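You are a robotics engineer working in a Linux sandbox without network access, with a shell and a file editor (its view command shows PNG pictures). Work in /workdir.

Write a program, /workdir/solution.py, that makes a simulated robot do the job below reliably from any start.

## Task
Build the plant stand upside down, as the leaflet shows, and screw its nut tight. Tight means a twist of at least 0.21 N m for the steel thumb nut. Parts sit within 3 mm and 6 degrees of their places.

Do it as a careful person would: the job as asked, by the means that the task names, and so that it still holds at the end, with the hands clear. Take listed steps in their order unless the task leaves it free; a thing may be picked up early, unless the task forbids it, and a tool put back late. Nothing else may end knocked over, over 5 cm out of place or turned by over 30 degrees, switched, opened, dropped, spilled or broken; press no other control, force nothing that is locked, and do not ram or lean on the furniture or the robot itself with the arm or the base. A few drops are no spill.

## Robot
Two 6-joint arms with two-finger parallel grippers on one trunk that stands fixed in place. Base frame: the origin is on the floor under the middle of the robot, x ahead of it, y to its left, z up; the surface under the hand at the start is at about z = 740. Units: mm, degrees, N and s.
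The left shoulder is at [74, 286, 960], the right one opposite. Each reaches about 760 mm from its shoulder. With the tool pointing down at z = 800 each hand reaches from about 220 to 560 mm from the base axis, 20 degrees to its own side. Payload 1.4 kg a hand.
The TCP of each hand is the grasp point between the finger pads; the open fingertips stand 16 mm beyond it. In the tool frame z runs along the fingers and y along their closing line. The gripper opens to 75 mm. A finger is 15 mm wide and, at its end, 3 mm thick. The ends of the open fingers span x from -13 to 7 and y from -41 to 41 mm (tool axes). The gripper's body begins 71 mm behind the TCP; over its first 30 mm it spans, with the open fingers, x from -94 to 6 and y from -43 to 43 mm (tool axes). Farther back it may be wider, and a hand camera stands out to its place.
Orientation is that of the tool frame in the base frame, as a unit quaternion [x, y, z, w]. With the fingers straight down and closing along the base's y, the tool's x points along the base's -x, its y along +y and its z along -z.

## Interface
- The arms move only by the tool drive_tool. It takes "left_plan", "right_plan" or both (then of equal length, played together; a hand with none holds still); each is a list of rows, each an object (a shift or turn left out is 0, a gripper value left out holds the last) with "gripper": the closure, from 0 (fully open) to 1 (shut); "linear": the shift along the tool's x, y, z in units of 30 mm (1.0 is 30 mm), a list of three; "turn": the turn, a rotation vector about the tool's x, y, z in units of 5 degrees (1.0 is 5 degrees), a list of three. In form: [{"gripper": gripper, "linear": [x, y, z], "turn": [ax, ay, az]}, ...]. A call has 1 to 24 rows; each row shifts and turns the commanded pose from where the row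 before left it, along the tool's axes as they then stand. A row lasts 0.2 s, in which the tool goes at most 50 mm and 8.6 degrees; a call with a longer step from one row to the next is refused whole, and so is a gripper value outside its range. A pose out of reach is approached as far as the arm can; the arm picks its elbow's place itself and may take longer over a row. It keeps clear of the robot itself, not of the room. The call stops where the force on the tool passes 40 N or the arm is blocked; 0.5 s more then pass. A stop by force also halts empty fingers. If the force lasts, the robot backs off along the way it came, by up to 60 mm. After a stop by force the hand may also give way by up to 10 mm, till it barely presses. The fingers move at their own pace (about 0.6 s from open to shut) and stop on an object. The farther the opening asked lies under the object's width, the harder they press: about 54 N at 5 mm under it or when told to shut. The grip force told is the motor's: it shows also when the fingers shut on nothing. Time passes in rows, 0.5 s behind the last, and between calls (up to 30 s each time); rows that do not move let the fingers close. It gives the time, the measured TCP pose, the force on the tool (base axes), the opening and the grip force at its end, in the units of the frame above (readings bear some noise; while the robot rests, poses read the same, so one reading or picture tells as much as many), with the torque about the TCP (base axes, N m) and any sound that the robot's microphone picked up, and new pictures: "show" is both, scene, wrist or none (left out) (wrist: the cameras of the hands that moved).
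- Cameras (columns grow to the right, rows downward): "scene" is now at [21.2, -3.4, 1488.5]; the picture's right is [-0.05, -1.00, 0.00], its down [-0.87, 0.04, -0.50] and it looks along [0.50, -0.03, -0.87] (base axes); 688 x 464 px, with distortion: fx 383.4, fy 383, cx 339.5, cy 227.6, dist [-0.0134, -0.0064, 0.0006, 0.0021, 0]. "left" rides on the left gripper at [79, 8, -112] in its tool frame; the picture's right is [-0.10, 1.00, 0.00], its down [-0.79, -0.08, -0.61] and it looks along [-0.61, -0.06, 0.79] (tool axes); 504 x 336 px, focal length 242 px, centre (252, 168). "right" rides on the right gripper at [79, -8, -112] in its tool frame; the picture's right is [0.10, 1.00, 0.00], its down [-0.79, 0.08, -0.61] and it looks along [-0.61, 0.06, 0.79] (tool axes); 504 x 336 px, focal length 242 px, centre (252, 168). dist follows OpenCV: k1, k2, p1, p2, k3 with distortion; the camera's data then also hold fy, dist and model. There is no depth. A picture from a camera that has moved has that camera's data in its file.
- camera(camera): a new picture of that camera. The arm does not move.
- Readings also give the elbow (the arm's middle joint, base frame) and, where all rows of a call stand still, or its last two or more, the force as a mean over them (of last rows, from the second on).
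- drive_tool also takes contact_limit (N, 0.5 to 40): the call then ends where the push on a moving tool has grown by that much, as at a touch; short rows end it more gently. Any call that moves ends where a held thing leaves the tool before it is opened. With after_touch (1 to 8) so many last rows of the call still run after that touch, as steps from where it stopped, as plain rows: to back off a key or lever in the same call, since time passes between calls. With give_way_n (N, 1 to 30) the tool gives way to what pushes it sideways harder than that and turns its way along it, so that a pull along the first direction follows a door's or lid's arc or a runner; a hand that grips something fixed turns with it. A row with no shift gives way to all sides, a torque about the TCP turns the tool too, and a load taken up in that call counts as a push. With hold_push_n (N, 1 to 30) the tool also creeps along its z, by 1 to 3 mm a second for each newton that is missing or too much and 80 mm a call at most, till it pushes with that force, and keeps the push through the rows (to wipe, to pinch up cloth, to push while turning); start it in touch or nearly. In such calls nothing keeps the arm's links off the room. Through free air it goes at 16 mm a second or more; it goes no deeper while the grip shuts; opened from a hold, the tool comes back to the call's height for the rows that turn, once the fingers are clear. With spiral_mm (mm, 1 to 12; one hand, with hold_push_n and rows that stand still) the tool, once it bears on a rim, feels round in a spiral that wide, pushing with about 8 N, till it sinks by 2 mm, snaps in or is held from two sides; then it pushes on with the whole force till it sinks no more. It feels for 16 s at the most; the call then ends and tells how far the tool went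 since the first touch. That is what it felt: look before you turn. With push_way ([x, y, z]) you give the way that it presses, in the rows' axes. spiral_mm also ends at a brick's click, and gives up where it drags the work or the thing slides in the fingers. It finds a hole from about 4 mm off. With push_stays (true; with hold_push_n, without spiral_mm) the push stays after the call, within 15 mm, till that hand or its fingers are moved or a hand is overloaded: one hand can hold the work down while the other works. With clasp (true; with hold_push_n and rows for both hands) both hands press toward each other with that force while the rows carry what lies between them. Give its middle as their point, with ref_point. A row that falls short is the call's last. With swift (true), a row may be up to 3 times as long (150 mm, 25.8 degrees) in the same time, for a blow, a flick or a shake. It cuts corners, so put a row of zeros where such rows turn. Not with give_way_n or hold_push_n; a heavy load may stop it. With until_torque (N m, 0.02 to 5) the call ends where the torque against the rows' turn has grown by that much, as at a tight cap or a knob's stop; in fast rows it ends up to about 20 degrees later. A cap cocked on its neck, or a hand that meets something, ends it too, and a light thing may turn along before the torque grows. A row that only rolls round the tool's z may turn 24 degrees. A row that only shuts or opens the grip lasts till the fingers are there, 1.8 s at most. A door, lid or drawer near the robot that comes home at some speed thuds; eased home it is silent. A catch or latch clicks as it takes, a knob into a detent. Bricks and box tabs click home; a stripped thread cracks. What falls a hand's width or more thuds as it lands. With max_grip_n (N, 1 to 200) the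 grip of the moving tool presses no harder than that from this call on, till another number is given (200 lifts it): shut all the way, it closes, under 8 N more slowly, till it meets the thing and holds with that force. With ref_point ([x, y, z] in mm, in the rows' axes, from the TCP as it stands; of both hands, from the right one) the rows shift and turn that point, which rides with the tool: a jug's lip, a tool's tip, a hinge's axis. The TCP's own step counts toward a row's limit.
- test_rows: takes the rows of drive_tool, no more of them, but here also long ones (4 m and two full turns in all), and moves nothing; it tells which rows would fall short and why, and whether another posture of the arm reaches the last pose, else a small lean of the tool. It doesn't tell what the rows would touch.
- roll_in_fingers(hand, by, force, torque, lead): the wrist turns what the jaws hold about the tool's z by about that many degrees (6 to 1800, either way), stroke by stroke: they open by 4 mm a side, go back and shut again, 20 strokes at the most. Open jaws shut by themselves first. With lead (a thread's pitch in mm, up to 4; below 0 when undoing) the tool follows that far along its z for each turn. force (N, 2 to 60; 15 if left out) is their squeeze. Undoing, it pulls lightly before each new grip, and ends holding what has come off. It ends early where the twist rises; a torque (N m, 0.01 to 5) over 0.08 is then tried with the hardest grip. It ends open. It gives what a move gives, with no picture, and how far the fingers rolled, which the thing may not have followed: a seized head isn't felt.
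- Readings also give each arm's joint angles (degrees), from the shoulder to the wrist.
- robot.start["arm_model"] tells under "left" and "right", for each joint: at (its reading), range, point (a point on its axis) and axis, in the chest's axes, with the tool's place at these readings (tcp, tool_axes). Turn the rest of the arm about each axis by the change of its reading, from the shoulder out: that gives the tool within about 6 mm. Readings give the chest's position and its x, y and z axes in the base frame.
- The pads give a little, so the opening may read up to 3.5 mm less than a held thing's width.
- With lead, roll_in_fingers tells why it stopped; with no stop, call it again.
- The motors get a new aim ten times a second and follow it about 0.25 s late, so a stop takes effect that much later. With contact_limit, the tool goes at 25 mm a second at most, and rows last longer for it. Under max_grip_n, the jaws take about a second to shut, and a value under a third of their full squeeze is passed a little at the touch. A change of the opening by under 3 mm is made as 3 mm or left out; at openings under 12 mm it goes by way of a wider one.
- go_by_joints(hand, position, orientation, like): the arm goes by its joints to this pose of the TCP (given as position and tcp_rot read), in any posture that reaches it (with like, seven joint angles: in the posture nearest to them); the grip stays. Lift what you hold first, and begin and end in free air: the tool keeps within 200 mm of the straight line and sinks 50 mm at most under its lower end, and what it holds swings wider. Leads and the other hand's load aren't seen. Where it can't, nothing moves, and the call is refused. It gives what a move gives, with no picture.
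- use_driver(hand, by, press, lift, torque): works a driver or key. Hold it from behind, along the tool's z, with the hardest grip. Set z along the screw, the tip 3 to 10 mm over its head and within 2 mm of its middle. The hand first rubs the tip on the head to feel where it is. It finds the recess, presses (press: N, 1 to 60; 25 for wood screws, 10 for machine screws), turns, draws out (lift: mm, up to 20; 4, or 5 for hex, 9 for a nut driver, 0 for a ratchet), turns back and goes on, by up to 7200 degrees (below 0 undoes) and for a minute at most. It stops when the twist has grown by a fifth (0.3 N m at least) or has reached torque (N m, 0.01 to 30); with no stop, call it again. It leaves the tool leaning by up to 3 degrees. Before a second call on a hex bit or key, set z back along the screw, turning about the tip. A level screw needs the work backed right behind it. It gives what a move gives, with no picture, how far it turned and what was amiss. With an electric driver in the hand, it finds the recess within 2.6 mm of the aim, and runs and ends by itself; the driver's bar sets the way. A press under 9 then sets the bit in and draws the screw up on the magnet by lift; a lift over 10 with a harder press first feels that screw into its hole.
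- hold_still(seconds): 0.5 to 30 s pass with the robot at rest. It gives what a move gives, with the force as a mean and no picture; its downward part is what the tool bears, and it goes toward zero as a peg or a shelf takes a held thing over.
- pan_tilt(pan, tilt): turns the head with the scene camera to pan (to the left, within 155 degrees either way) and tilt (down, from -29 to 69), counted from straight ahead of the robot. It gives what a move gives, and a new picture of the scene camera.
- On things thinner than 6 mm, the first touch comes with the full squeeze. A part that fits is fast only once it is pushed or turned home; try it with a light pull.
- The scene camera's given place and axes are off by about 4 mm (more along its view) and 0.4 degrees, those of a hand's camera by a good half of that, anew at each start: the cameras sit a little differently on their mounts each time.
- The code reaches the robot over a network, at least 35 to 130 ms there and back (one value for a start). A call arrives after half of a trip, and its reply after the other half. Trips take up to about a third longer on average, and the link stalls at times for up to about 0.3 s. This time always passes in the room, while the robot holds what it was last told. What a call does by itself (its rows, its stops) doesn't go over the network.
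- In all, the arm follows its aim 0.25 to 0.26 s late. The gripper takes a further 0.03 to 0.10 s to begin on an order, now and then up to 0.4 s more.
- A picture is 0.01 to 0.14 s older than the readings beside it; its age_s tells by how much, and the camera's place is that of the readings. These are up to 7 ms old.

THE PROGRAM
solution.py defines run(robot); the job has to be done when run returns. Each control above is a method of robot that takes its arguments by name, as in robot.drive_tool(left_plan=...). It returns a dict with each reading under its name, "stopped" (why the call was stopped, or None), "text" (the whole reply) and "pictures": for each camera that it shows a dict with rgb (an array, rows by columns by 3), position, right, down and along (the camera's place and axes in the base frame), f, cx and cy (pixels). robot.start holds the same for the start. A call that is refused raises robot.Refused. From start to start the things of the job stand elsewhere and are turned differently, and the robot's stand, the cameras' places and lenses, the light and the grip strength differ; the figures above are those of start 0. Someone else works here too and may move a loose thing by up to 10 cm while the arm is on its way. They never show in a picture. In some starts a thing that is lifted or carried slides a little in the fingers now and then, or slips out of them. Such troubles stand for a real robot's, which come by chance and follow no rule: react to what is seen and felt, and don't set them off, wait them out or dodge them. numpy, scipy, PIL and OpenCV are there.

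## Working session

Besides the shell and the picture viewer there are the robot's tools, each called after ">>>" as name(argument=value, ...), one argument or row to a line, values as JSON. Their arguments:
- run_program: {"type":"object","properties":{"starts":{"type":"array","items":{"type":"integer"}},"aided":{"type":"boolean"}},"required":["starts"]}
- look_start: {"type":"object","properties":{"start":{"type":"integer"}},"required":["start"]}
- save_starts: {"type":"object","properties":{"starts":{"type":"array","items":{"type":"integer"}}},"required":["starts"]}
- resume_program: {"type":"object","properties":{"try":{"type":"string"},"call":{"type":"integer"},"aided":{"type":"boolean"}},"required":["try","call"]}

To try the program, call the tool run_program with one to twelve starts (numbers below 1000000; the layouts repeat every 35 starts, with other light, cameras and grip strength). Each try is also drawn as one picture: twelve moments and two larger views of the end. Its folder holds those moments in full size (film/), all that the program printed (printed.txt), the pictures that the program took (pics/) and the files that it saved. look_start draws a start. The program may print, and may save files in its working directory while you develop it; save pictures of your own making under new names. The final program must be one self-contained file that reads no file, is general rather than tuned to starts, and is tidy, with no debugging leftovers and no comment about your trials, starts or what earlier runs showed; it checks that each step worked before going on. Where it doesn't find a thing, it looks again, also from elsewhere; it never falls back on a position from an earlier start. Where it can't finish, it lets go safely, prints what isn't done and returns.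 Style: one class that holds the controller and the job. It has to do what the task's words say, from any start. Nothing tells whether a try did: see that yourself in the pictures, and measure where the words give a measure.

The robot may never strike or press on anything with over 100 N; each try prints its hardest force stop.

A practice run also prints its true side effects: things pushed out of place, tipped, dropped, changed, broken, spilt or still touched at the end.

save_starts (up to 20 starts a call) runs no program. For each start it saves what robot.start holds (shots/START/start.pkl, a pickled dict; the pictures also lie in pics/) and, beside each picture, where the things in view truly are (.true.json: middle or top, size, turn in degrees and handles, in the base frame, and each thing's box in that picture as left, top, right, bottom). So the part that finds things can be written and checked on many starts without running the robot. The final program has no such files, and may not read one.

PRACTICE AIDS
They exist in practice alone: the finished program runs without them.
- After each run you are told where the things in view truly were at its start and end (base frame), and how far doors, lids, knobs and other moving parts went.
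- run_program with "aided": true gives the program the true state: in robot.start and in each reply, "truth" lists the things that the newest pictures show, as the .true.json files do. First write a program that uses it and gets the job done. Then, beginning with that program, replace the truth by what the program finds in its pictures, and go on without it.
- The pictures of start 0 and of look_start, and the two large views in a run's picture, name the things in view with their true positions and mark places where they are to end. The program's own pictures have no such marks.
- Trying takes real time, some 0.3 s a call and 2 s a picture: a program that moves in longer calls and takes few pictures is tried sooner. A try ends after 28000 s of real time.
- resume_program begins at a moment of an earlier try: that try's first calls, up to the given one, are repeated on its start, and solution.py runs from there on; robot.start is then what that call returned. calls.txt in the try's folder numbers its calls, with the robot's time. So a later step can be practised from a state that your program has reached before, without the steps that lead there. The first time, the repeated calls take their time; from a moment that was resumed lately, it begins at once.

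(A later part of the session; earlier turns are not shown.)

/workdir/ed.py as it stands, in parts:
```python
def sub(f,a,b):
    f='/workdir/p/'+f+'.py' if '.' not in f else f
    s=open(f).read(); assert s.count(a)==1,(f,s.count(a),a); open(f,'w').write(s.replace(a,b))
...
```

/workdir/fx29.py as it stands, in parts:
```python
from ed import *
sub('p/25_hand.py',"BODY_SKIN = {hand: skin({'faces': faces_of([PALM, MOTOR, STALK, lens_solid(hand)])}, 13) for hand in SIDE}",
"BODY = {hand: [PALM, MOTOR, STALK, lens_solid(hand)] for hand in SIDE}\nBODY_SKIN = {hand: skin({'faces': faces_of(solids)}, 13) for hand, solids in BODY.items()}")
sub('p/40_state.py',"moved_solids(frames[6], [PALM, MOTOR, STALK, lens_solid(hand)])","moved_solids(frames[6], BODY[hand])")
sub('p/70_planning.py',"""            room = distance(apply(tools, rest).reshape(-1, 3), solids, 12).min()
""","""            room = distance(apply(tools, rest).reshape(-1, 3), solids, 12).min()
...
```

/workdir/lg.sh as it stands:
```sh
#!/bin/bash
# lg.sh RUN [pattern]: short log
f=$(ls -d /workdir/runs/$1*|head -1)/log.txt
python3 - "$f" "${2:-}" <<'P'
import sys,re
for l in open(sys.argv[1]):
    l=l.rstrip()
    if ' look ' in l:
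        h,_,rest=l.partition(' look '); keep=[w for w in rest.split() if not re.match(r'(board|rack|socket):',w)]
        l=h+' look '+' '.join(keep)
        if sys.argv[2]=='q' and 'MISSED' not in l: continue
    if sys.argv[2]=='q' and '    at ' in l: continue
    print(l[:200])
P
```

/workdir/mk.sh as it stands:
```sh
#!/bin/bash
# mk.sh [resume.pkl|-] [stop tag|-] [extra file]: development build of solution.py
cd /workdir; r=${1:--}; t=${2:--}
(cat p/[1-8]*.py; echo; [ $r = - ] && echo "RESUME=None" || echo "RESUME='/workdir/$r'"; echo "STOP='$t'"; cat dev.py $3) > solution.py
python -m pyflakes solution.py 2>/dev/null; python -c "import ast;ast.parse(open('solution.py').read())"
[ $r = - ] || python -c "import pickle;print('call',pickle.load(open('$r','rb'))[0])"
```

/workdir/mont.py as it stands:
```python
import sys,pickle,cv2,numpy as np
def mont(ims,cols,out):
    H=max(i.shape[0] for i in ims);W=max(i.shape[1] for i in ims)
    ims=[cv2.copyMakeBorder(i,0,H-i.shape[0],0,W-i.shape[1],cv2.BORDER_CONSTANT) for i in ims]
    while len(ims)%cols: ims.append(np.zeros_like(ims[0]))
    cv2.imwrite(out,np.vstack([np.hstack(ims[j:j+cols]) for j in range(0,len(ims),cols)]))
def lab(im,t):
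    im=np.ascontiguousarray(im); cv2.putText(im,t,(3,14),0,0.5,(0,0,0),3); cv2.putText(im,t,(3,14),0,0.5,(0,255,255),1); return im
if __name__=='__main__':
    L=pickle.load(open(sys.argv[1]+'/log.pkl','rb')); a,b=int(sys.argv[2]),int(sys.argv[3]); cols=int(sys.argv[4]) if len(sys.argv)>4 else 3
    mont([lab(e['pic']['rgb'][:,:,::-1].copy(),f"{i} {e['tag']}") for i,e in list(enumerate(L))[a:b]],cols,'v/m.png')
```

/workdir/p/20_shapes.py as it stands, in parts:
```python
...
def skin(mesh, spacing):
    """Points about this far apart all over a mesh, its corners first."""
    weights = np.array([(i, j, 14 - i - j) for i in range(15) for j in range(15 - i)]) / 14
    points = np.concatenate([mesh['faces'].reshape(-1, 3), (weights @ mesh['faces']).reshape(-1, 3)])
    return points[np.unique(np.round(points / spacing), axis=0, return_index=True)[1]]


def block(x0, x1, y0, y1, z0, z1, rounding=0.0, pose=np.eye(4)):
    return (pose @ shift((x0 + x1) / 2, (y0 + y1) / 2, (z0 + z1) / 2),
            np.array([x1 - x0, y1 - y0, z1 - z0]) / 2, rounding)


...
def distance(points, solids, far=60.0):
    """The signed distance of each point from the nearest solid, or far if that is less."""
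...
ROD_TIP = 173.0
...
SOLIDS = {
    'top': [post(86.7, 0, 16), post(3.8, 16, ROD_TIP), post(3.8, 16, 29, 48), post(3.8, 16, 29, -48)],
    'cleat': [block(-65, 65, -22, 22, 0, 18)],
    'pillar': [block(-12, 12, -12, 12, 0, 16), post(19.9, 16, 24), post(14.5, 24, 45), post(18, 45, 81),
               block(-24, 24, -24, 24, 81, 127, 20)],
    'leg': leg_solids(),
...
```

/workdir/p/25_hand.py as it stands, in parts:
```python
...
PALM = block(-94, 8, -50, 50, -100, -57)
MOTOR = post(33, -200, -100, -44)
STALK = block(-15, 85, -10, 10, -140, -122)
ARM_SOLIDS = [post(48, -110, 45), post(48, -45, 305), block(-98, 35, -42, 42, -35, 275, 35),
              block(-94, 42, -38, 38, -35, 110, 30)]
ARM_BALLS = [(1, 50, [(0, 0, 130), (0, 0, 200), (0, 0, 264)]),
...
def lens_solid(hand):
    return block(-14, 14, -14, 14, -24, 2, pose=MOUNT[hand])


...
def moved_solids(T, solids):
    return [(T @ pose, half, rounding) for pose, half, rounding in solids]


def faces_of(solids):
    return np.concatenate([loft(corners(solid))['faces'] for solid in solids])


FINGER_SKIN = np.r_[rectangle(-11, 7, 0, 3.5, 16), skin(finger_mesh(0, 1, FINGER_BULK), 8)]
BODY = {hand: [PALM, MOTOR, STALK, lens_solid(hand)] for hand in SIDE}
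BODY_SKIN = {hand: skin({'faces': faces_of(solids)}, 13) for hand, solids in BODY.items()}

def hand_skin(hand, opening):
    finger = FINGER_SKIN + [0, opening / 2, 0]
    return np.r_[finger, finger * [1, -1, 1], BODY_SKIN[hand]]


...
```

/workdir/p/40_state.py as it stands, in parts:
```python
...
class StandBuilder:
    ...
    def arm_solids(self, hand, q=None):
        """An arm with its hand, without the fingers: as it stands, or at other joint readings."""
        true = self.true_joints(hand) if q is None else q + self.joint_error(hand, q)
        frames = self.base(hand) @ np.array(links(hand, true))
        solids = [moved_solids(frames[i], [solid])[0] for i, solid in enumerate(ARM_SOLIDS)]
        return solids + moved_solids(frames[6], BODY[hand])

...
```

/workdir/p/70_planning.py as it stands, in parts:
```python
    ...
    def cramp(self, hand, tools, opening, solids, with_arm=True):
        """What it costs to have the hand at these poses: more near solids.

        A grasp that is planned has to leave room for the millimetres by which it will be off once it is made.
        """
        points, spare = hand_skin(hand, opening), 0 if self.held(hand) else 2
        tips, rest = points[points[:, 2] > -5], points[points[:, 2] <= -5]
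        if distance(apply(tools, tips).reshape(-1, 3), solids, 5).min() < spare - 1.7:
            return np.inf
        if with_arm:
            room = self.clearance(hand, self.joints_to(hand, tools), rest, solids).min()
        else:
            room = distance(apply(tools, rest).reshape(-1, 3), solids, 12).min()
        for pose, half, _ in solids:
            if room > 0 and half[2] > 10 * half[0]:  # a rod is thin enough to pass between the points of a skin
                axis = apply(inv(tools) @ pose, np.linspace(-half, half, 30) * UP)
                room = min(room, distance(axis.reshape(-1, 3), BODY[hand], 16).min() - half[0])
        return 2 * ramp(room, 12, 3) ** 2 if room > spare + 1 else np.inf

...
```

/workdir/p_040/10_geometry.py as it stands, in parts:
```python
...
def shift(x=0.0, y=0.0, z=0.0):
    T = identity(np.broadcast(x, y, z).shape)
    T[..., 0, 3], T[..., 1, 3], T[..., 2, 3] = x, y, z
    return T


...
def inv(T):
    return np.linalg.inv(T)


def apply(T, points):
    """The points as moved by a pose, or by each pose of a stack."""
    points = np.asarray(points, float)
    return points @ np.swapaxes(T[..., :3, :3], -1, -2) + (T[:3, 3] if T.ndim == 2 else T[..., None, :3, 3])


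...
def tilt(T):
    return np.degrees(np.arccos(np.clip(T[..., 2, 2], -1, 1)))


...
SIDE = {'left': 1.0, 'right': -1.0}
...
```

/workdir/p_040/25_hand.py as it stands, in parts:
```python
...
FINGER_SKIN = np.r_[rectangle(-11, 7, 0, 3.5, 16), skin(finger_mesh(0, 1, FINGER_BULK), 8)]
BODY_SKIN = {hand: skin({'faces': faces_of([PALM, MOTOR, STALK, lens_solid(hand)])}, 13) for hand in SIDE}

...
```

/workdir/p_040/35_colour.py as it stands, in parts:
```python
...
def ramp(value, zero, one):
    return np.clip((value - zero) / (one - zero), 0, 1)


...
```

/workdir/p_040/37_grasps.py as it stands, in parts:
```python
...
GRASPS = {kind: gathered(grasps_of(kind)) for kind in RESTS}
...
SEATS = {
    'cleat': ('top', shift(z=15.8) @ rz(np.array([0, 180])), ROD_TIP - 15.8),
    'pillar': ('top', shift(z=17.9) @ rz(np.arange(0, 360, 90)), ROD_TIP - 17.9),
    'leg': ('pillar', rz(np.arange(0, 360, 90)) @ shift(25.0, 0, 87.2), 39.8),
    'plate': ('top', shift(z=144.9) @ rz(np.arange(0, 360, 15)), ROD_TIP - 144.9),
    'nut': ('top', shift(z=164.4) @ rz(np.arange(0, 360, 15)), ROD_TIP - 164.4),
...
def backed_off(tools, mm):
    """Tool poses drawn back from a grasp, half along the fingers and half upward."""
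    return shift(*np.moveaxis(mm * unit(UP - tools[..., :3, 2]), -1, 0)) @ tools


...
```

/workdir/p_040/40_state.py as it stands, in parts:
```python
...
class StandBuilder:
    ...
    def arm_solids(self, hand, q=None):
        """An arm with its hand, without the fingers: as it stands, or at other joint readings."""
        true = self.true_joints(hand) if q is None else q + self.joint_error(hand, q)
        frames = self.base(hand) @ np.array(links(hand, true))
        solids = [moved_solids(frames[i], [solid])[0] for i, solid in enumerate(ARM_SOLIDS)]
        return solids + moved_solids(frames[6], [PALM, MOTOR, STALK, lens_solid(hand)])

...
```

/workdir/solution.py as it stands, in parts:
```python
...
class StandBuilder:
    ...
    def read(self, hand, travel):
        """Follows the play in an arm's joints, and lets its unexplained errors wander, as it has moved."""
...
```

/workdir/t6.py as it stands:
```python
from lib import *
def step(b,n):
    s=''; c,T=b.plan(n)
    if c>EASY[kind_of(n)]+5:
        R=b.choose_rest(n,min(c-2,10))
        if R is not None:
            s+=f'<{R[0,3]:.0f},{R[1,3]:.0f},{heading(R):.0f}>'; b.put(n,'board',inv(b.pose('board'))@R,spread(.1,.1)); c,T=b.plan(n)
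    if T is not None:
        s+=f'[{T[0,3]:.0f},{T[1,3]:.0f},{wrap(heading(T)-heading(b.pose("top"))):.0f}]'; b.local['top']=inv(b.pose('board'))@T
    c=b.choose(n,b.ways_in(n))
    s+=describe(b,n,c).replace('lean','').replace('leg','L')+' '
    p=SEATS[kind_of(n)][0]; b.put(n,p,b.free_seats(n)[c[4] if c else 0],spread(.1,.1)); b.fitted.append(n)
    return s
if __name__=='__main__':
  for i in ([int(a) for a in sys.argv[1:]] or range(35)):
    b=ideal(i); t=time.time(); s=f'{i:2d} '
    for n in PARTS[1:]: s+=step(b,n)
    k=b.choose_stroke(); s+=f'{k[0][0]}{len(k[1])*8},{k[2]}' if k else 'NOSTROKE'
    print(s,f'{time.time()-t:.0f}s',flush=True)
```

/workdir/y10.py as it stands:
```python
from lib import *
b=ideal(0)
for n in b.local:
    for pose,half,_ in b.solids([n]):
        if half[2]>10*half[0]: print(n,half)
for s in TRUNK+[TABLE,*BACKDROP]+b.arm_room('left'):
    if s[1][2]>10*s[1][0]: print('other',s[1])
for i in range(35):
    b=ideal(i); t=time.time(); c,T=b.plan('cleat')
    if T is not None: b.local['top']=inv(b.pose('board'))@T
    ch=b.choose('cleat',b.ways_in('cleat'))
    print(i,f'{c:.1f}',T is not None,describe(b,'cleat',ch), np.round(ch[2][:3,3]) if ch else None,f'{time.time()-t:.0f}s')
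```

```bash
cd /workdir; export OMP_NUM_THREADS=1 OPENBLAS_NUM_THREADS=1; cat > y12.py <<'E'
from lib import *
rod=SOLIDS['top'][1]; axis=np.c_[np.zeros((150,2)),np.linspace(16,ROD_TIP,150)]
kind='cleat'
parent,seats,depth=SEATS[kind]
way=shift(z=np.linspace(depth+15,0,4))@seats[0]
for g,w,c in zip(*GRASPS[kind]):
    tools=way@g; tools=np.r_[tools,backed_off(tools[-1:],30)]
    pts=hand_skin('left',w+12); pts=pts[pts[:,2]<=-5]
    room=distance(apply(tools,pts).reshape(-1,3),[rod],12).min()
    if room<=3: continue
    p=apply(inv(tools[3]),axis)
    e=[distance(p,[x],20).min()-3.8 for x in BODY['left']]
    if min(e[:2])>1 and g[0,3]*1>=-1 and min(e)<3: print(np.round(g[[0,2],3]),round(180-tilt(g)),np.round(e),np.round(p[-1]),f'room {room:.1f} cost {c+2*ramp(room,12,3)**2:.1f}')
E
python y12.py; grep -n "^MOUNT" -A6 p/*.py | cut -d- -f3-; ls runs/040_start273/pics | head -20
```

```text
[ 5. 21.] 30 [16. 16.  3. -3.] [  72.    0. -115.] room 5.8 cost 1.4
[10. 21.] 25 [16. 16. -1. -2.] [  67.    0. -119.] room 4.0 cost 2.2
[ 9. 21.] 20 [16. 16. -6. 10.] [  55.    0. -125.] room 3.4 cost 2.4
[ 1. 21.] 30 [16. 16.  0. -2.] [  67.    0. -118.] room 4.2 cost 2.2
[16. 21.] 25 [16. 16.  2. -4.] [  72.    0. -116.] room 5.2 cost 2.0
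[13. 20.] 5 [  6.  16. -12.  16.] [  25.    0. -136.] room 3.6 cost 2.3
[22. 21.] 25 [16. 16.  4. -5.] [  78.    0. -114.] room 3.2 cost 3.1
[21. 21.] 20 [16. 16. -2. -2.] [  67.    0. -121.] room 3.8 cost 2.7
[21. 21.] 15 [16. 16. -8. 10.] [  55.    0. -126.] room 3.7 cost 2.7
[27. 21.] 20 [16. 16. -0. -5.] [  72.    0. -119.] room 4.5 cost 2.7
[24. 19.] 0 [ 12.  16. -13.  16.] [  24.    0. -138.] room 3.7 cost 2.7
[31. 19.] 45 [ 1. 16. 16. 16.] [-120.    0.  -76.] room 3.3 cost 3.6
[34. 21.] 25 [16. 16. 10. -8.] [  88.    0. -109.] room 3.1 cost 3.6
[33. 21.] 20 [16. 16.  2. -7.] [  78.    0. -116.] room 3.4 cost 3.4
[32. 20.] 10 [ 16.  16. -11.  10.] [  55.    0. -129.] room 3.8 cost 3.0
[35. 20.] 5 [ 15.  16. -13.  16.] [  23.    0. -140.] room 3.1 cost 3.5
[46. 21.] 25 [16. 16. 16.  3.] [  99.    0. -104.] room 5.3 cost 3.2
[45. 21.] 20 [16. 16.  7. -9.] [  89.    0. -112.] room 3.2 cost 3.9
[45. 21.] 15 [ 16.  16.  -2. -10.] [  78.    0. -120.] room 3.4 cost 3.7
[43. 20.] 5 [ 16.  16. -13.  10.] [  55.    0. -133.] room 3.8 cost 3.4
[57. 21.] 20 [16. 16. 16.  1.] [ 101.    0. -108.] room 5.2 cost 3.6
[56. 20.] 10 [ 16.  16.  -7. -10.] [  79.    0. -125.] room 3.2 cost 4.2
[54. 19.] 0 [ 16.  16. -13.  10.] [  54.    0. -138.] room 3.3 cost 4.0
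[59. 20.] 30 [ 2. 16. 16. 16.] [-120.    0.  -89.] room 3.8 cost 4.3
37.74),
         'right': shift(79.55, -7.8, -111.2) @ rz(84.43) @ rx(-37.74)}


def shoulder(hand):
    return shift(60, 300 * SIDE[hand], 960)

000_left.json
000_left.png
000_right.json
000_right.png
000_scene.json
000_scene.png
004_scene.json
004_scene.png
007_left.json
007_left.png
009_left.json
009_left.png
012_left.json
012_left.png
016_right.json
016_right.png
018_right.json
018_right.png
021_right.json
021_right.png
```

```bash
cd /workdir; export OMP_NUM_THREADS=1 OPENBLAS_NUM_THREADS=1; cat > fx30.py <<'E'
from ed import *
sub('p/25_hand.py',"BODY = {hand: [PALM, MOTOR, STALK, lens_solid(hand)] for hand in SIDE}\nBODY_SKIN = {hand: skin({'faces': faces_of(solids)}, 13) for hand, solids in BODY.items()}",
"BODY_SKIN = {hand: skin({'faces': faces_of([PALM, MOTOR, STALK, lens_solid(hand)])}, 13) for hand in SIDE}")
sub('p/25_hand.py',"STALK = block(-15, 85, -10, 10, -140, -122)\n","STALK = block(-15, 85, -10, 10, -140, -122)\nBODY_CORE = [PALM, MOTOR, block(-15, 85, -10, 10, -140, -133)]\n")
sub('p/40_state.py',"moved_solids(frames[6], BODY[hand])","moved_solids(frames[6], [PALM, MOTOR, STALK, lens_solid(hand)])")
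sub('p/70_planning.py',"BODY[hand], 16)","BODY_CORE, 16)")
E
python fx30.py; python y10.py
```

```text
top [ 3.8  3.8 78.5]
0 3.3 True cleat:2.6l,lean30,x5 [ 5.  0. 21.] 3s
1 3.7 True cleat:2.2r,lean45,x43 [43. -0. 19.] 2s
2 2.3 True cleat:1.4l,lean30,x5 [ 5.  0. 21.] 1s
3 1.6 True cleat:1.4l,lean30,x5 [ 5.  0. 21.] 2s
4 inf False cleat:NONE None 1s
5 2.9 False cleat:2.9l,lean45,x-43 [-43.   0.  19.] 0s
6 2.3 False cleat:2.3l,lean30,x-41 [-41.   0.  21.] 0s
7 3.4 True cleat:1.9l,lean30,x-5 [-5.  0. 21.] 2s
8 2.3 False cleat:2.3l,lean45,x-43 [-43.   0.  19.] 0s
9 4.6 True cleat:3.5l,lean20,x-27 [-27.   0.  21.] 2s
10 4.7 True cleat:2.5r,lean40,x48 [48. -0. 20.] 2s
11 2.5 False cleat:2.5l,lean45,x43 [43. -0. 19.] 0s
12 3.3 True cleat:2.4l,lean20,x9 [ 9.  0. 21.] 1s
13 2.6 True cleat:1.7l,lean30,x-5 [-5.  0. 21.] 1s
14 2.2 False cleat:2.2l,lean45,x43 [43. -0. 19.] 0s
15 2.0 False cleat:2.0l,lean30,x-41 [-41.   0.  21.] 0s
16 1.7 True cleat:1.4l,lean30,x5 [ 5.  0. 21.] 2s
17 2.7 False cleat:2.7l,lean45,x43 [43. -0. 19.] 0s
18 2.6 False cleat:2.6l,lean30,x5 [ 5.  0. 21.] 0s
19 2.9 False cleat:2.9l,lean30,x-41 [-41.   0.  21.] 0s
20 2.7 False cleat:2.7l,lean35,x-60 [-60.   0.  20.] 1s
21 1.5 False cleat:1.5l,lean30,x5 [ 5.  0. 21.] 0s
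22 3.0 False cleat:3.0l,lean45,x-43 [-43.   0.  19.] 0s
23 4.1 True cleat:2.2l,lean45,x-43 [-43.   0.  19.] 2s
24 2.7 False cleat:2.7l,lean30,x-41 [-41.   0.  21.] 0s
25 3.1 False cleat:3.1l,lean45,x43 [43. -0. 19.] 0s
26 2.0 True cleat:1.6l,lean30,x5 [ 5.  0. 21.] 1s
27 2.2 False cleat:2.2l,lean45,x-43 [-43.   0.  19.] 0s
28 6.3 True cleat:6.2r,lean20,x57 [57.  0. 21.] 2s
29 2.2 False cleat:2.2l,lean45,x43 [43. -0. 19.] 0s
30 2.5 False cleat:2.5r,lean30,x5 [ 5.  0. 21.] 1s
31 1.9 True cleat:1.5l,lean30,x5 [ 5.  0. 21.] 2s
32 3.1 False cleat:3.1r,lean20,x9 [ 9.  0. 21.] 2s
33 2.7 True cleat:1.6l,lean30,x-5 [-5.  0. 21.] 1s
34 2.4 True cleat:1.4l,lean30,x-5 [-5.  0. 21.] 2s
```

```bash
cd /workdir; export OMP_NUM_THREADS=1 OPENBLAS_NUM_THREADS=1; (timeout 500 python t6.py 4 28 9 > o1.txt &) ; timeout 500 python t6.py 12 31 32 0; sleep 5; cat o1.txt; for s in 034_start144 033_start109; do ./lg.sh $s q | grep -n -i -m14 "take cleat\|move \|put" | cut -c1-170 | head -5; done
```

```text
12 [395,20,-15]cleat:2.4l,20,x9 pillar:0.5l,60 L1:1.0r,30 L2:1.2r,30 [375,-10,-60]L3:1.0r,18 [375,-10,-90]L4:0.9r,18 plate:1.5l,35 nut:0.6l,15 l168,15 6s
31 [365,-10,-30]cleat:1.5l,30,x5 pillar:0.0l,35 L1:0.8r,26 L2:0.8r,26 [365,-10,-45]L3:0.9r,18 [365,-10,-90]L4:0.8r,18 plate:1.0l,20 nut:0.6l,15 l168,15 8s
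32 cleat:3.1r,20,x9 pillar:0.0r,35 L1:1.3r,14 L2:0.9r,18 L3:0.8r,18 [362,-134,-15]L4:0.7r,18 plate:0.0r,0 nut:0.2r,0 r168,15 10s
 0 [445,-10,-15]cleat:2.6l,30,x5 pillar:0.2l,40 L1:1.4r,30 [365,-10,0]L2:0.8r,26 [365,-50,-45]L3:0.7r,18 [355,-20,-90]L4:0.7r,18 plate:1.0l,20 nut:0.6l,15 l168,15 9s
 4 <295,200,60>cleat:1.7l,30,x-5 pillar:0.3l,50 L1:0.9l,26 [315,70,0]L2:0.9r,26 [285,50,-60]L3:0.8r,18 [285,50,-75]L4:0.8r,18 plate:1.2l,25 nut:0.0l,0 l168,15 19s
28 [351,-43,30]cleat:6.2r,20,x57 pillar:0.0l,35 L1:0.7r,18 L2:0.7r,18 [351,-43,45]L3:0.7r,18 [351,-43,90]L4:0.7r,18 plate:1.1l,25 nut:0.7l,20 l168,15 7s
 9 [400,30,-15]cleat:3.5l,20,x-27 pillar:0.0l,35 L1:1.2r,30 L2:1.4r,30 [381,0,-75]L3:1.3r,18 [381,0,-90]L4:1.2r,18 plate:1.4l,30 nut:0.6l,15 l168,15 6s
10:[19 40s] take cleat left lean 25 [52.2  0.  21.3]
22:[57 95s] move stand [428.3  81.2 752.5] 90 -> [308.9  71.  751.4] 75
53:[222 285s] move stand [305.1  70.1 751.8] 75 -> [288.9  40.8 751.3] 16
66:[274 362s] move stand [283.8  41.4 751.8] 16 -> [284.2  40.5 751.5] -89
11:[21 46s] take cleat left lean 25 [52.2  0.  21.3]
40:[189 266s] move stand [427.7  82.8 751.6] 90 -> [318.3  72.5 751.5] 90
72:[295 442s] move stand [313.8  72.1 752.1] 92 -> [288.5  42.3 751.5] 20
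85:[353 527s] move stand [286.3  43.  751.6] 20 -> [285.7  43.3 751.8] -85
```

```bash
cd /workdir; cat p/80_job.py
```

```text
    # ------------------------------------------------------------ finding the parts

    def loose(self):
        return [name for name in PARTS if name not in self.fitted and self.parent.get(name, 'board') == 'board']

    def survey(self):
        """Looks over the table with the scene camera, and searches for the parts that are not where expected."""
        for hand in SIDE:
            self.park(hand)
        picture = self.look('scene')
        for name in self.loose():
            if name not in self.local or name in self.missed:
                self.find(picture, name)

    def begin(self):
        """Finds the board and the parts, and learns how far the arms' readings are off."""
        picture = self.note('scene', self.reply['pictures']['scene'])
        for pan in (0, -45, 45, None):
            if self.find_board(picture):
                break
            if pan is None:
                raise RuntimeError('the board is not found')
            picture = self.note('scene', self.robot.pan_tilt(pan=pan, tilt=58)['pictures']['scene'])
        self.find(picture, 'top')
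        for hand in SIDE:
            self.park(hand)
        x, y, _ = apply(self.pose('board'), (0, 70, 0))
        reply = self.robot.pan_tilt(pan=float(np.degrees(np.arctan2(y, x))), tilt=60)
        self.covariance[self.slot['scene', 'mount'], self.slot['scene', 'mount']] += spread(1, 0.15)
        picture = self.note('scene', reply['pictures']['scene'])
        if not self.find_board(picture):
            raise RuntimeError('the board is not made out')
        for name in self.loose():
            self.find(picture, name)
        for hand in SIDE:
            self.calibrate(hand)
        for name in self.loose():
            if name not in self.local or name in self.missed:
                self.locate(name)

    def calibrate(self, hand):
        """Looks at the board from three sides, so that the filter learns an arm's errors.

        If a picture does not suit what the others have taught, the learning starts anew.
        """
        targets = apply(self.pose('board'), [(20, 170 * SIDE[hand], 20)])
        ahead = (targets[0] - shoulder(hand)[:3, 3]) * [1, 1, 0]
        good = 0
        for aside, height, reach in [(0, 60, 400), (-60, 45, 350), (60, 45, 350)] * 3:
            wanted = apply(rz(aside), unit(ahead)) * np.cos(np.radians(height)) - UP * np.sin(np.radians(height))
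            if good < 3 and self.go_and_see(hand, targets, [reach, reach + 50], [height - 10, height, height + 10],
                                            lambda sights: 6 * np.linalg.norm(sights - wanted, axis=1)):
                picture = self.look(hand)
                if len(self.seen) < 3:
                    for error, prior in ARM_ERRORS.items():
                        self.covariance[self.slot[hand, error], self.slot[hand, error]] += prior
                    self.take_in(picture)
                    good = 0
                good += len(self.seen) >= 3
        if self.doubt(hand) > 10:
            raise RuntimeError(f'the {hand} camera does not make out the board')
        self.park(hand)

    def close_look(self, point, reach, cost, leave_out=()):
        """A picture of a point from about this far, by the nearest free hand that can take one. Else None."""
        targets = point + np.array([(0, 0, 0)] * 4 + [(1, 0, 0), (0, 1, 0), (-1, 0, 0), (0, -1, 0)]) * reach / 5
        for hand in sorted(self.free_hands(), key=lambda hand: np.linalg.norm(point - shoulder(hand)[:3, 3])):
            if not self.held(OTHER[hand]):
                self.park(OTHER[hand])
            if self.opening(hand) < 60:
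                self.grip(hand, FULL_OPENING)
            if self.go_and_see(hand, targets, [reach, reach + 40, reach + 90], range(20, 71, 10),
                               lambda sights: cost(sights) + self.rng.uniform(0, 0.3, len(sights))):
                return self.look(hand, leave_out)
        return None

    def middle(self, name):
        return apply(self.pose(name), MIDDLE[kind_of(name)])

    def lies_flat(self, name):
        """Whether a part stands upright or upside down on the board, away from its edges."""
        local = self.local[name]
        inside = (np.abs(apply(local, MIDDLE[kind_of(name)])[:2]) < [140, 380]).all()
        return inside and abs(wrap(tilt(local), 180)) < 3 and abs(apply(local, SKIN[kind_of(name)])[:, 2].min()) < 2

    def examine(self, name):
        """Finds a part anew from close by, where it is expected: from two sides unless it lies flat."""
        reach = 300 if name == 'top' else 210
        if self.parent[name] == 'rack':
            self.close_look(self.middle(name), reach, lambda sights: 2 * sights[:, 2])
            return name in self.seen
        first = self.close_look(self.middle(name), reach, lambda sights: 2 * sights[:, 2], self.riders(name))
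        if first is None or not self.find(first, name):
            return False
        if self.lies_flat(name):
            return True
        sight = unit(self.middle(name) - self.eye(first['camera'])[:3, 3])
        second = self.close_look(self.middle(name), reach, lambda sights: 6 * np.abs(sights @ sight - 0.6), self.riders(name))
        return second is None or self.find(second, name, first)

    def locate(self, name):
        """Makes sure from close by how a part lies. If it is not there, searches the whole table for it.

        False if it is not found; then it is not reckoned with any more.
        """
        self.false_leads = []
        for spot in [None] * 3 + [(0, 380), (-60, 130), (60, -100), (0, -400), (-120, 500), (130, 500), (60, 100), None]:
            if name in self.local and (name not in self.missed or self.parent[name] == 'rack'):
                if self.examine(name):
                    return True
                for hand in SIDE:
                    self.failed[hand].append(self.pose(hand))
                self.attach(name, 'board')
                self.missed.add(name)
                self.false_leads.append(apply(self.local[name], MIDDLE[kind_of(name)]))
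            if spot is None:
                self.survey()
            else:
                picture = self.close_look(apply(self.pose('board'), (*spot, 0)), 360, lambda sights: 2 * sights[:, 2])
                if picture:
                    self.find(picture, name)
        if name != 'top':
            for known in (self.parent, self.local):
                known.pop(name, None)
            self.missed.discard(name)
        return False

    def require(self, name):
        """Locates a part, and those near it that are not where they were."""
        if not self.locate(name):
            raise RuntimeError(f'the {name} is not found')
        for other in self.loose():
            if other in self.missed and np.linalg.norm(self.middle(other) - self.middle(name)) < 220:
                self.locate(other)

    # ------------------------------------------------------------ taking and letting go

    def take(self, name, hand, grasp, width):
        """Grips a part. False if it is not where it was, or the fingers do not close on it."""
        kind = kind_of(name)
        self.make_room(hand, [backed_off(self.pose(name) @ grasp, mm) for mm in (0, 45)])
        if abs(self.opening(hand) - opening_for(kind, width)) > 4:
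            self.grip(hand, opening_for(kind, width))
        if not self.reach(hand, backed_off(self.pose(name) @ grasp, 45)):
            self.failed[hand].append(self.pose(name) @ grasp)
            return False
        if self.parent[name] == 'board':
            self.loosen(name, (2.5, 2.5, 0), (0, 0, 2.5))
        self.look(hand)
        if name in self.missed:
            return False
        reached = self.line(hand, backed_off(self.pose(name) @ grasp, 14))
        self.look(hand)
        reached = reached and self.line(hand, self.pose(name) @ grasp, mm=5)
        if reached:
            self.settle(hand, self.pose(name) @ grasp, 1.3)
        else:
            self.failed[hand].append(self.pose(name) @ grasp)
        if not reached or abs(self.grip(hand, 0) - width + 1) > 3:
            self.let_go(hand, width)
            self.missed.add(name)
            return False
        tool = self.pose(hand)
        self.attach(name, hand)
        self.loosen(name, (0.6, 2, 0.6), (1.5, 0.7, 1.5), tool)
        self.constrain(hand, name, grasp, (20, 0.3, 20), (3 if kind in ROUND else 0.5, 20, 3 if kind in ROUND else 0.5))
        self.width[hand] = self.opening(hand)
        return True

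    def holding(self, hand):
        """Whether the fingers are still on what they took; None if they took nothing. A lost part counts as missed."""
        name = self.held(hand)
        if name and (abs(self.opening(hand) - self.width[hand]) > 2.5 or 'left the tool' in str(self.reply['stopped'])):
            self.attach(name, 'board')
            self.missed.add(name)
        return name and bool(self.held(hand))

    def let_go(self, hand, width):
        """Takes the strain out of an arm, opens its fingers and draws them back."""
        self.drive(hand, [self.joints[hand]], free=False)
        self.grip(hand, min(width + 14, FULL_OPENING))
        self.line(hand, backed_off(self.goal(hand), 45))

    def measure_held(self, hand, *cameras):
        """Measures a held part anew, since it may have slid in the fingers."""
        self.loosen(self.held(hand), (0.7, 0.15, 0.7), (0.3, 1.0, 0.3), self.pose(hand))
        for camera in cameras:
            self.look(camera)

    def jolt(self):
        """Allows for the stand and its loose-fitting parts having been nudged."""
        self.loosen('top', (1, 1, 0), (0, 0, 0.8))
        for name in self.fitted:
            self.loosen(name, (0.15, 0.15, 0), (0.1, 0.1, 0.5))

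    def fetch(self, name, choice):
        """Takes a part in a chosen way, if it is not held yet, and lifts it. False if it is not held then."""
        _, hand, grasp, width, _ = choice
        if self.held(hand) != name and self.take(name, hand, grasp, width):
            self.line(hand, shift(z=50) @ self.goal(hand), mm=8)
            if self.holding(hand):
                self.measure_held(hand, hand)
                self.mark(f'{name}_held')
        return self.held(hand) == name

    def set_down(self, hand, target):
        """Lowers what a hand holds onto the board, and lets it go."""
        name = self.held(hand)
        down = between(self.goal(hand), shift(z=-1) @ target @ inv(self.local[name]), 3, 4)
        self.follow(hand, np.r_[down, [down[-1]] * 3], free=False,
                    push=np.r_[np.zeros(len(down)), 0.3, 0.6, 0.9] * self.load(hand)[0])
        if self.holding(hand):
            self.put(name, 'board', inv(self.pose('board')) @ target, spread((3, 3, 0.3), (0.25, 0.25, 3)))
        self.let_go(hand, max(self.width[hand], 20))
        self.look(hand)

    def move_part(self, name, target):
        """Sets a part down at a target."""
        choice = self.choose(name, way_down(target))
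        if choice and self.fetch(name, choice):
            hand = choice[1]
            if self.reach(hand, shift(z=40) @ target @ inv(self.local[name])) and self.holding(hand):
                self.measure_held(hand, hand)
                self.line(hand, shift(z=12) @ target @ inv(self.local[name]))
                self.set_down(hand, target)

    def put_down(self, hand):
        """Gets rid of what a hand holds, from as low as can be."""
        name = self.held(hand)
        target = self.choose_touchdown(name)
        if target is not None:
            self.move_part(name, target)
        if self.held(hand):
            self.attach(name, 'board')
            self.let_go(hand, self.width[hand])
        self.missed.add(name)

    def shove(self, name):
        """Pushes a part that cannot be grasped a little way with the fingertips. False if there is no way to."""
        choice = self.choose_shove(name)
        if choice:
            hand, first, last = choice
            self.make_room(hand, [first, last])
            self.grip(hand, 12)
            if self.reach(hand, backed_off(first, 45)):
                if self.line(hand, first, mm=8):
                    self.line(hand, last, mm=6, free=False, contact_limit=15)
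                self.line(hand, backed_off(self.goal(hand), 60))
            self.missed.add(name)
        return bool(choice)

    def move_stand(self, target):
        """Carries the stand by its rod, low over the board."""
        way = self.stand_way(target)
        choice = None if way is None else self.choose('top', way[None, ::max(len(way) // 4, 1)])
        if not choice:
            return
        _, hand, grasp, width, _ = choice
        self.make_room(hand, way[::2] @ grasp)
        if not self.take('top', hand, grasp, width):
            return
        grasp = inv(self.local['top'])
        self.follow(hand, [self.goal(hand)] * 3, free=False, push=np.array([0.7, 0.4, 0.1]) * self.load(hand)[0])
        self.line(hand, way[0] @ grasp)
        if self.holding(hand) and self.follow(hand, np.r_[way, way[-1:]] @ grasp):
            self.line(hand, way[-1] @ grasp)
        if self.holding(hand):
            self.set_down(hand, self.pose('board') @ level(inv(self.pose('board')) @ self.pose('top')))
        else:
            self.let_go(hand, 20)

    # ------------------------------------------------------------ fitting

    def stand_lost(self):
        """Whether the stand was not where it should show."""
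        return 'top' not in self.local or 'top' in self.missed and not self.seen & set(self.fitted)

    def offset(self, name, seat):
        """Where a part is, seen from its seat."""
        return (inv(self.pose(SEATS[kind_of(name)][0]) @ seat) @ self.pose(name))[:3, 3]

    def height(self, name, seat):
        return self.offset(name, seat)[2]

    def tool_over(self, name, seat, height, aside=(0, 0)):
        """The tool pose at which a held part is at a height over its seat."""
        return self.pose(SEATS[kind_of(name)][0]) @ seat @ shift(*aside, height) @ inv(self.local[name])

    def watch(self, name, seat, height):
        """Gives a second camera that sees how a held part meets the stand: if it can be, the other hand's from the side."""
        hand = self.parent[name]
        spot = self.pose(SEATS[kind_of(name)][0]) @ seat @ shift(z=height)
        targets = apply(spot, WATCHED[kind_of(name)])
        own = unit((targets.mean(0) - self.eye(hand)[:3, 3]) * [1, 1, 0])
        seated = self.tool_over(name, seat, 0)
        needed = self.arm_room(hand, [self.tool_over(name, seat, height), seated, backed_off(seated, 45)])
        if self.opening(OTHER[hand]) < 70:
            self.grip(OTHER[hand], FULL_OPENING)
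        past_fingers = 0.65 * (name == 'nut')
        if self.go_and_see(OTHER[hand], targets, [180, 210, 240, 280, 330], [5, 15, 25, 35, 45], lambda sights:
                           3 * (np.abs(sights @ own) - past_fingers) ** 2 + 3 * np.abs(sights[:, 2] + 0.35), needed):
            return OTHER[hand]
        self.park(OTHER[hand])
        return 'scene'

    def enter(self, name, seat, gate, watcher):
        """Leads a held part past the height at which it meets its hole or pins. False if it stays on the rim.

        Each dab that ends on the rim rules out the spots around it, and shows how far the arm drifts on its way
        down. The part is then rubbed round the spot where the hole is likeliest, and the next dab goes there.
        """
        hand = self.parent[name]
        spots = np.stack(grid(*[np.arange(-4, 4.1, 0.4)] * 2), -1)
        apart = np.linalg.norm(spots[:, None] - spots, axis=2)
        outward = (0.5 * (name in LEGS), 0)
        odds = np.exp(-np.linalg.norm(spots - outward, axis=1) / 0.6)
        drifts = [np.zeros(2)]
        for dab in range(6):
            if dab % 2 == 0:
                if not self.line(hand, self.tool_over(name, seat, gate + 6, outward), mm=6):
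                    return False
                self.measure_held(hand, hand, watcher)
            if not self.choose_seat(name, seat):
                return False
            aside = spots[np.argmax(np.exp(-apart ** 2 / 2) @ odds)] - np.mean(drifts, 0)
            heights = gate + np.array([5, 4, 2, 0, -2, -4, -4.5, -5])
            way = np.r_[between(self.goal(hand), self.tool_over(name, seat, heights[0], aside), 5, 2),
                        [self.tool_over(name, seat, z, aside) for z in heights[1:]]]
            arrived = self.follow(hand, way, free=False, push=np.r_[np.zeros(len(way) - 3), 0.5, 1, 1.5])
            rim = self.offset(name, seat)
            if not arrived or rim[2] > gate + 4 or np.linalg.norm(rim[:2]) > 6:
                return False
            drifts.append(rim[:2] - aside)
            odds *= 1 - 0.9 * np.exp(-(np.linalg.norm(spots - rim[:2], axis=1) / 1.3) ** 4)
            if rim[2] > gate - 3:
                middle = spots[np.argmax(np.exp(-apart ** 2 / 2) @ odds)] - np.mean(drifts, 0)
                circle = middle + 3.2 * apply(rz(np.arange(0, 360, 45)), (1, 0, 0))[:, 0, :2]
                self.follow(hand, [self.tool_over(name, seat, rim[2] - 3, at) for at in [*circle, middle, middle]],
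                            free=False, push=np.r_[np.ones(8), 2.5, 2.5])
            if self.height(name, seat) < gate - 3:
                return bool(self.holding(hand))
            self.jolt()
        return False

    def lower(self, name, seat, above):
        """Slides a held part down its rod, pins or slot till it stops, or to a height if that is above its seat.

        The hand pushes as hard as the part resists, and rocks it where it sticks.
        """
        hand = self.parent[name]
        push, step, stalls = 0.5, 8.0, 0
        for _ in range(30):
            before = self.height(name, seat)
            wanted = max(before - step, above or min(before, 0) - 1)
            heights = np.linspace(before, wanted, int(step / 5) + 3)[1:]
            rocking = rz(1.5 * stalls * np.sin(np.linspace(0, 2 * np.pi, len(heights))))
            self.follow(hand, [self.tool_over(name, seat @ rock, z) for rock, z in zip(rocking, heights)], free=False, push=push)
            now = self.height(name, seat)
            stalls = stalls + 1 if before - now < 0.7 else 0
            if not self.holding(hand) or stalls > (0 if now < 1.2 else 4) or above and now < above + 2:
                return
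            push = np.clip(push + 0.3 * (now - wanted) + bool(stalls), 2 if now < 4 else 0.5, 6)
            step = np.clip(1.5 * (before - now) + 3, 3 + 4 * bool(stalls), 24)

    def hover(self, name, seat):
        """Brings a held part over its seat, with room for it to slide in the fingers, and measures it there."""
        hand, depth = self.parent[name], SEATS[kind_of(name)][2]
        self.make_room(hand, [self.tool_over(name, seat, z) for z in (depth + 16, depth / 2, 0)])
        tools = np.array([self.tool_over(name, seat, depth + above) for above in (28, 22, 15)])
        if not self.reach(hand, tools[np.argmax(np.minimum(joint_room(self.joints_to(hand, tools)), 8))]):
            return False
        self.jolt()
        self.measure_held(hand, hand)
        return not self.stand_lost() and bool(self.choose_seat(name, seat))

    def fit_part(self, name, seat):
        """Leads a held part to a seat and lets it go there. If it does not go in, it is lifted clear again."""
        hand, gate, depth = self.parent[name], GATES[kind_of(name)], SEATS[kind_of(name)][2]
        if not self.hover(name, seat):
            return
        if gate < depth - 1:
            self.line(hand, self.tool_over(name, seat, depth + 6))
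            self.line(hand, self.tool_over(name, seat, gate + 20), mm=8)
        watcher = self.watch(name, seat, gate)
        self.measure_held(hand, watcher)
        self.mark(f'{name}_gate')
        entered = self.choose_seat(name, seat) and self.enter(name, seat, gate, watcher)
        if not self.bring_home(name, hand, seat, entered, [hand, watcher]) and watcher in SIDE:
            self.failed[watcher].append(self.pose(watcher))

    def bring_home(self, name, hand, seat, entered, cameras):
        """Slides a part that has entered as far down as its hand can, lets it go, and looks at it.

        False if it stays too high up for that; then it is lifted clear.
        """
        parent, _, depth = SEATS[kind_of(name)]
        place = entered and self.choose_seat(name, seat)
        if place:
            self.lower(name, seat, place[1])
        *aside, height = self.offset(name, seat)
        if height > LET_GO_BY[kind_of(name)] + 3 if self.held(hand) else np.hypot(*aside) > 5:
            self.line(hand, shift(z=depth + 20 - height) @ self.pose(hand), mm=6)
            return False
        self.attach(name, parent)
        self.fitted.append(name)
        self.unsettled[name] = seat
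        self.let_go(hand, self.width[hand])
        resting = seat @ shift(z=max(height, 0)) @ (LEG_SAG if name in LEGS else np.eye(4))
        self.put(name, parent, resting, spread((0.5, 0.5, 2), (0.7, 0.7, 1.5)))
        self.jolt()
        for camera in cameras:
            self.look(camera)
        return True

    def check_seat(self, name, tolerance):
        """Sees whether a part that was let go on the stand is home. If it stands higher, slides it on down."""
        seat = self.unsettled[name]
        for _ in range(3):
            if name in self.missed or np.sqrt(self.covariance[self.slot[name], self.slot[name]][2, 2]) > 0.8:
                self.jolt()
                self.close_look(self.middle(name), 220, lambda sights: -3 * sights[:, 2])
        self.say(name, 'seated at', self.offset(name, seat), name in self.missed)
        if name in self.missed:
            self.attach(name, 'board')
            self.fitted.remove(name)
            del self.unsettled[name]
        elif self.height(name, seat) < tolerance:
            del self.unsettled[name]
        else:
            choice = self.choose(name, np.array([[self.pose(name), self.pose(self.parent[name]) @ seat]]))
            if choice and self.take(name, *choice[1:4]):
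                self.fitted.remove(name)
                del self.unsettled[name]
                self.bring_home(name, choice[1], seat, True, [choice[1]])

    def prepare(self, name):
        """Sets the stand or a part elsewhere if that makes the part easier to fit. True if it can be fetched now."""
        if self.parent.get(name) not in [*SIDE, 'rack'] or self.parent[name] == 'rack' and name in self.missed:
            self.require(name)
        cost, stand_target = self.plan(name)
        if cost > EASY[kind_of(name)] + 5:
            rest = self.choose_rest(name, min(cost - 2, 30))
            if rest is not None:
                self.move_part(name, rest)
                return False
        if stand_target is not None:
            self.require('top')
            self.move_stand(stand_target)
        elif self.parent[name] in SIDE:
            self.put_down(self.parent[name])
            return False
        return not self.stand_lost()

    def is_home(self, name):
        return name in self.fitted and name not in self.unsettled

    def add(self, name):
        """Fetches a part and fits it, till it is seen to be home."""
        self.failed = {hand: [] for hand in SIDE}
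        in_vain = 0
        for attempt in range(14):
            if self.stand_lost():
                self.require('top')
            if name not in self.fitted:
                if not self.choose_seat(name) and self.prepare(name):
                    choice = self.choose(name, self.ways_in(name))
                    if choice:
                        self.fetch(name, choice)
                    elif self.parent[name] != 'board' or not self.shove(name):
                        in_vain += 1
                    if in_vain > 2:
                        raise RuntimeError(f'the {name} cannot be grasped where it lies')
                place = self.choose_seat(name)
                if place and not self.stand_lost():
                    self.fit_part(name, place[0])
            if name in self.unsettled:
                self.check_seat(name, min(1.6 + 0.3 * attempt, 2.5))
            if self.is_home(name):
                self.mark(f'{name}_done')
                return
        raise RuntimeError(f'the {name} does not go into its place')

    def add_all(self, names):
        """Fits the parts of one step of the leaflet. A part that fails is tried once more after the others."""
        for name in names:
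            if not self.is_home(name):
                try:
                    self.add(name)
                except RuntimeError as trouble:
                    self.say('PUT OFF', trouble)
                    self.empty_hands()
        for name in names:
            if not self.is_home(name):
                self.add(name)

    def empty_hands(self):
        for hand in SIDE:
            if self.held(hand):
                self.put_down(hand)

    def mark(self, tag):
        pass

    def build(self):
        """Does the job. Where it cannot, it frees its hands and tells what is left."""
        try:
            if 'board' not in self.local:
                self.begin()
                self.mark('begun')
            for names in (['cleat'], ['pillar'], LEGS, ['plate'], ['nut']):
                self.add_all(names)
            self.tighten()
            self.mark('tight')
        except (RuntimeError, self.robot.Refused) as trouble:
            left = [name for name in PARTS[1:] if not self.is_home(name)]
            print(f'Stopped: {trouble}. Not fitted: {", ".join(left) or "nothing"}. The nut is not tight.')
            self.say('STOPPED', trouble)
            self.empty_hands()
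        if 'board' in self.local:
            for hand in SIDE:
                self.park(hand)
```

```bash
cd /workdir; ./mk.sh - -; rm -rf p_041; cp -r p p_041; python -c "import ast;ast.parse(open('solution.py').read())"
```

```text
(no output)
```

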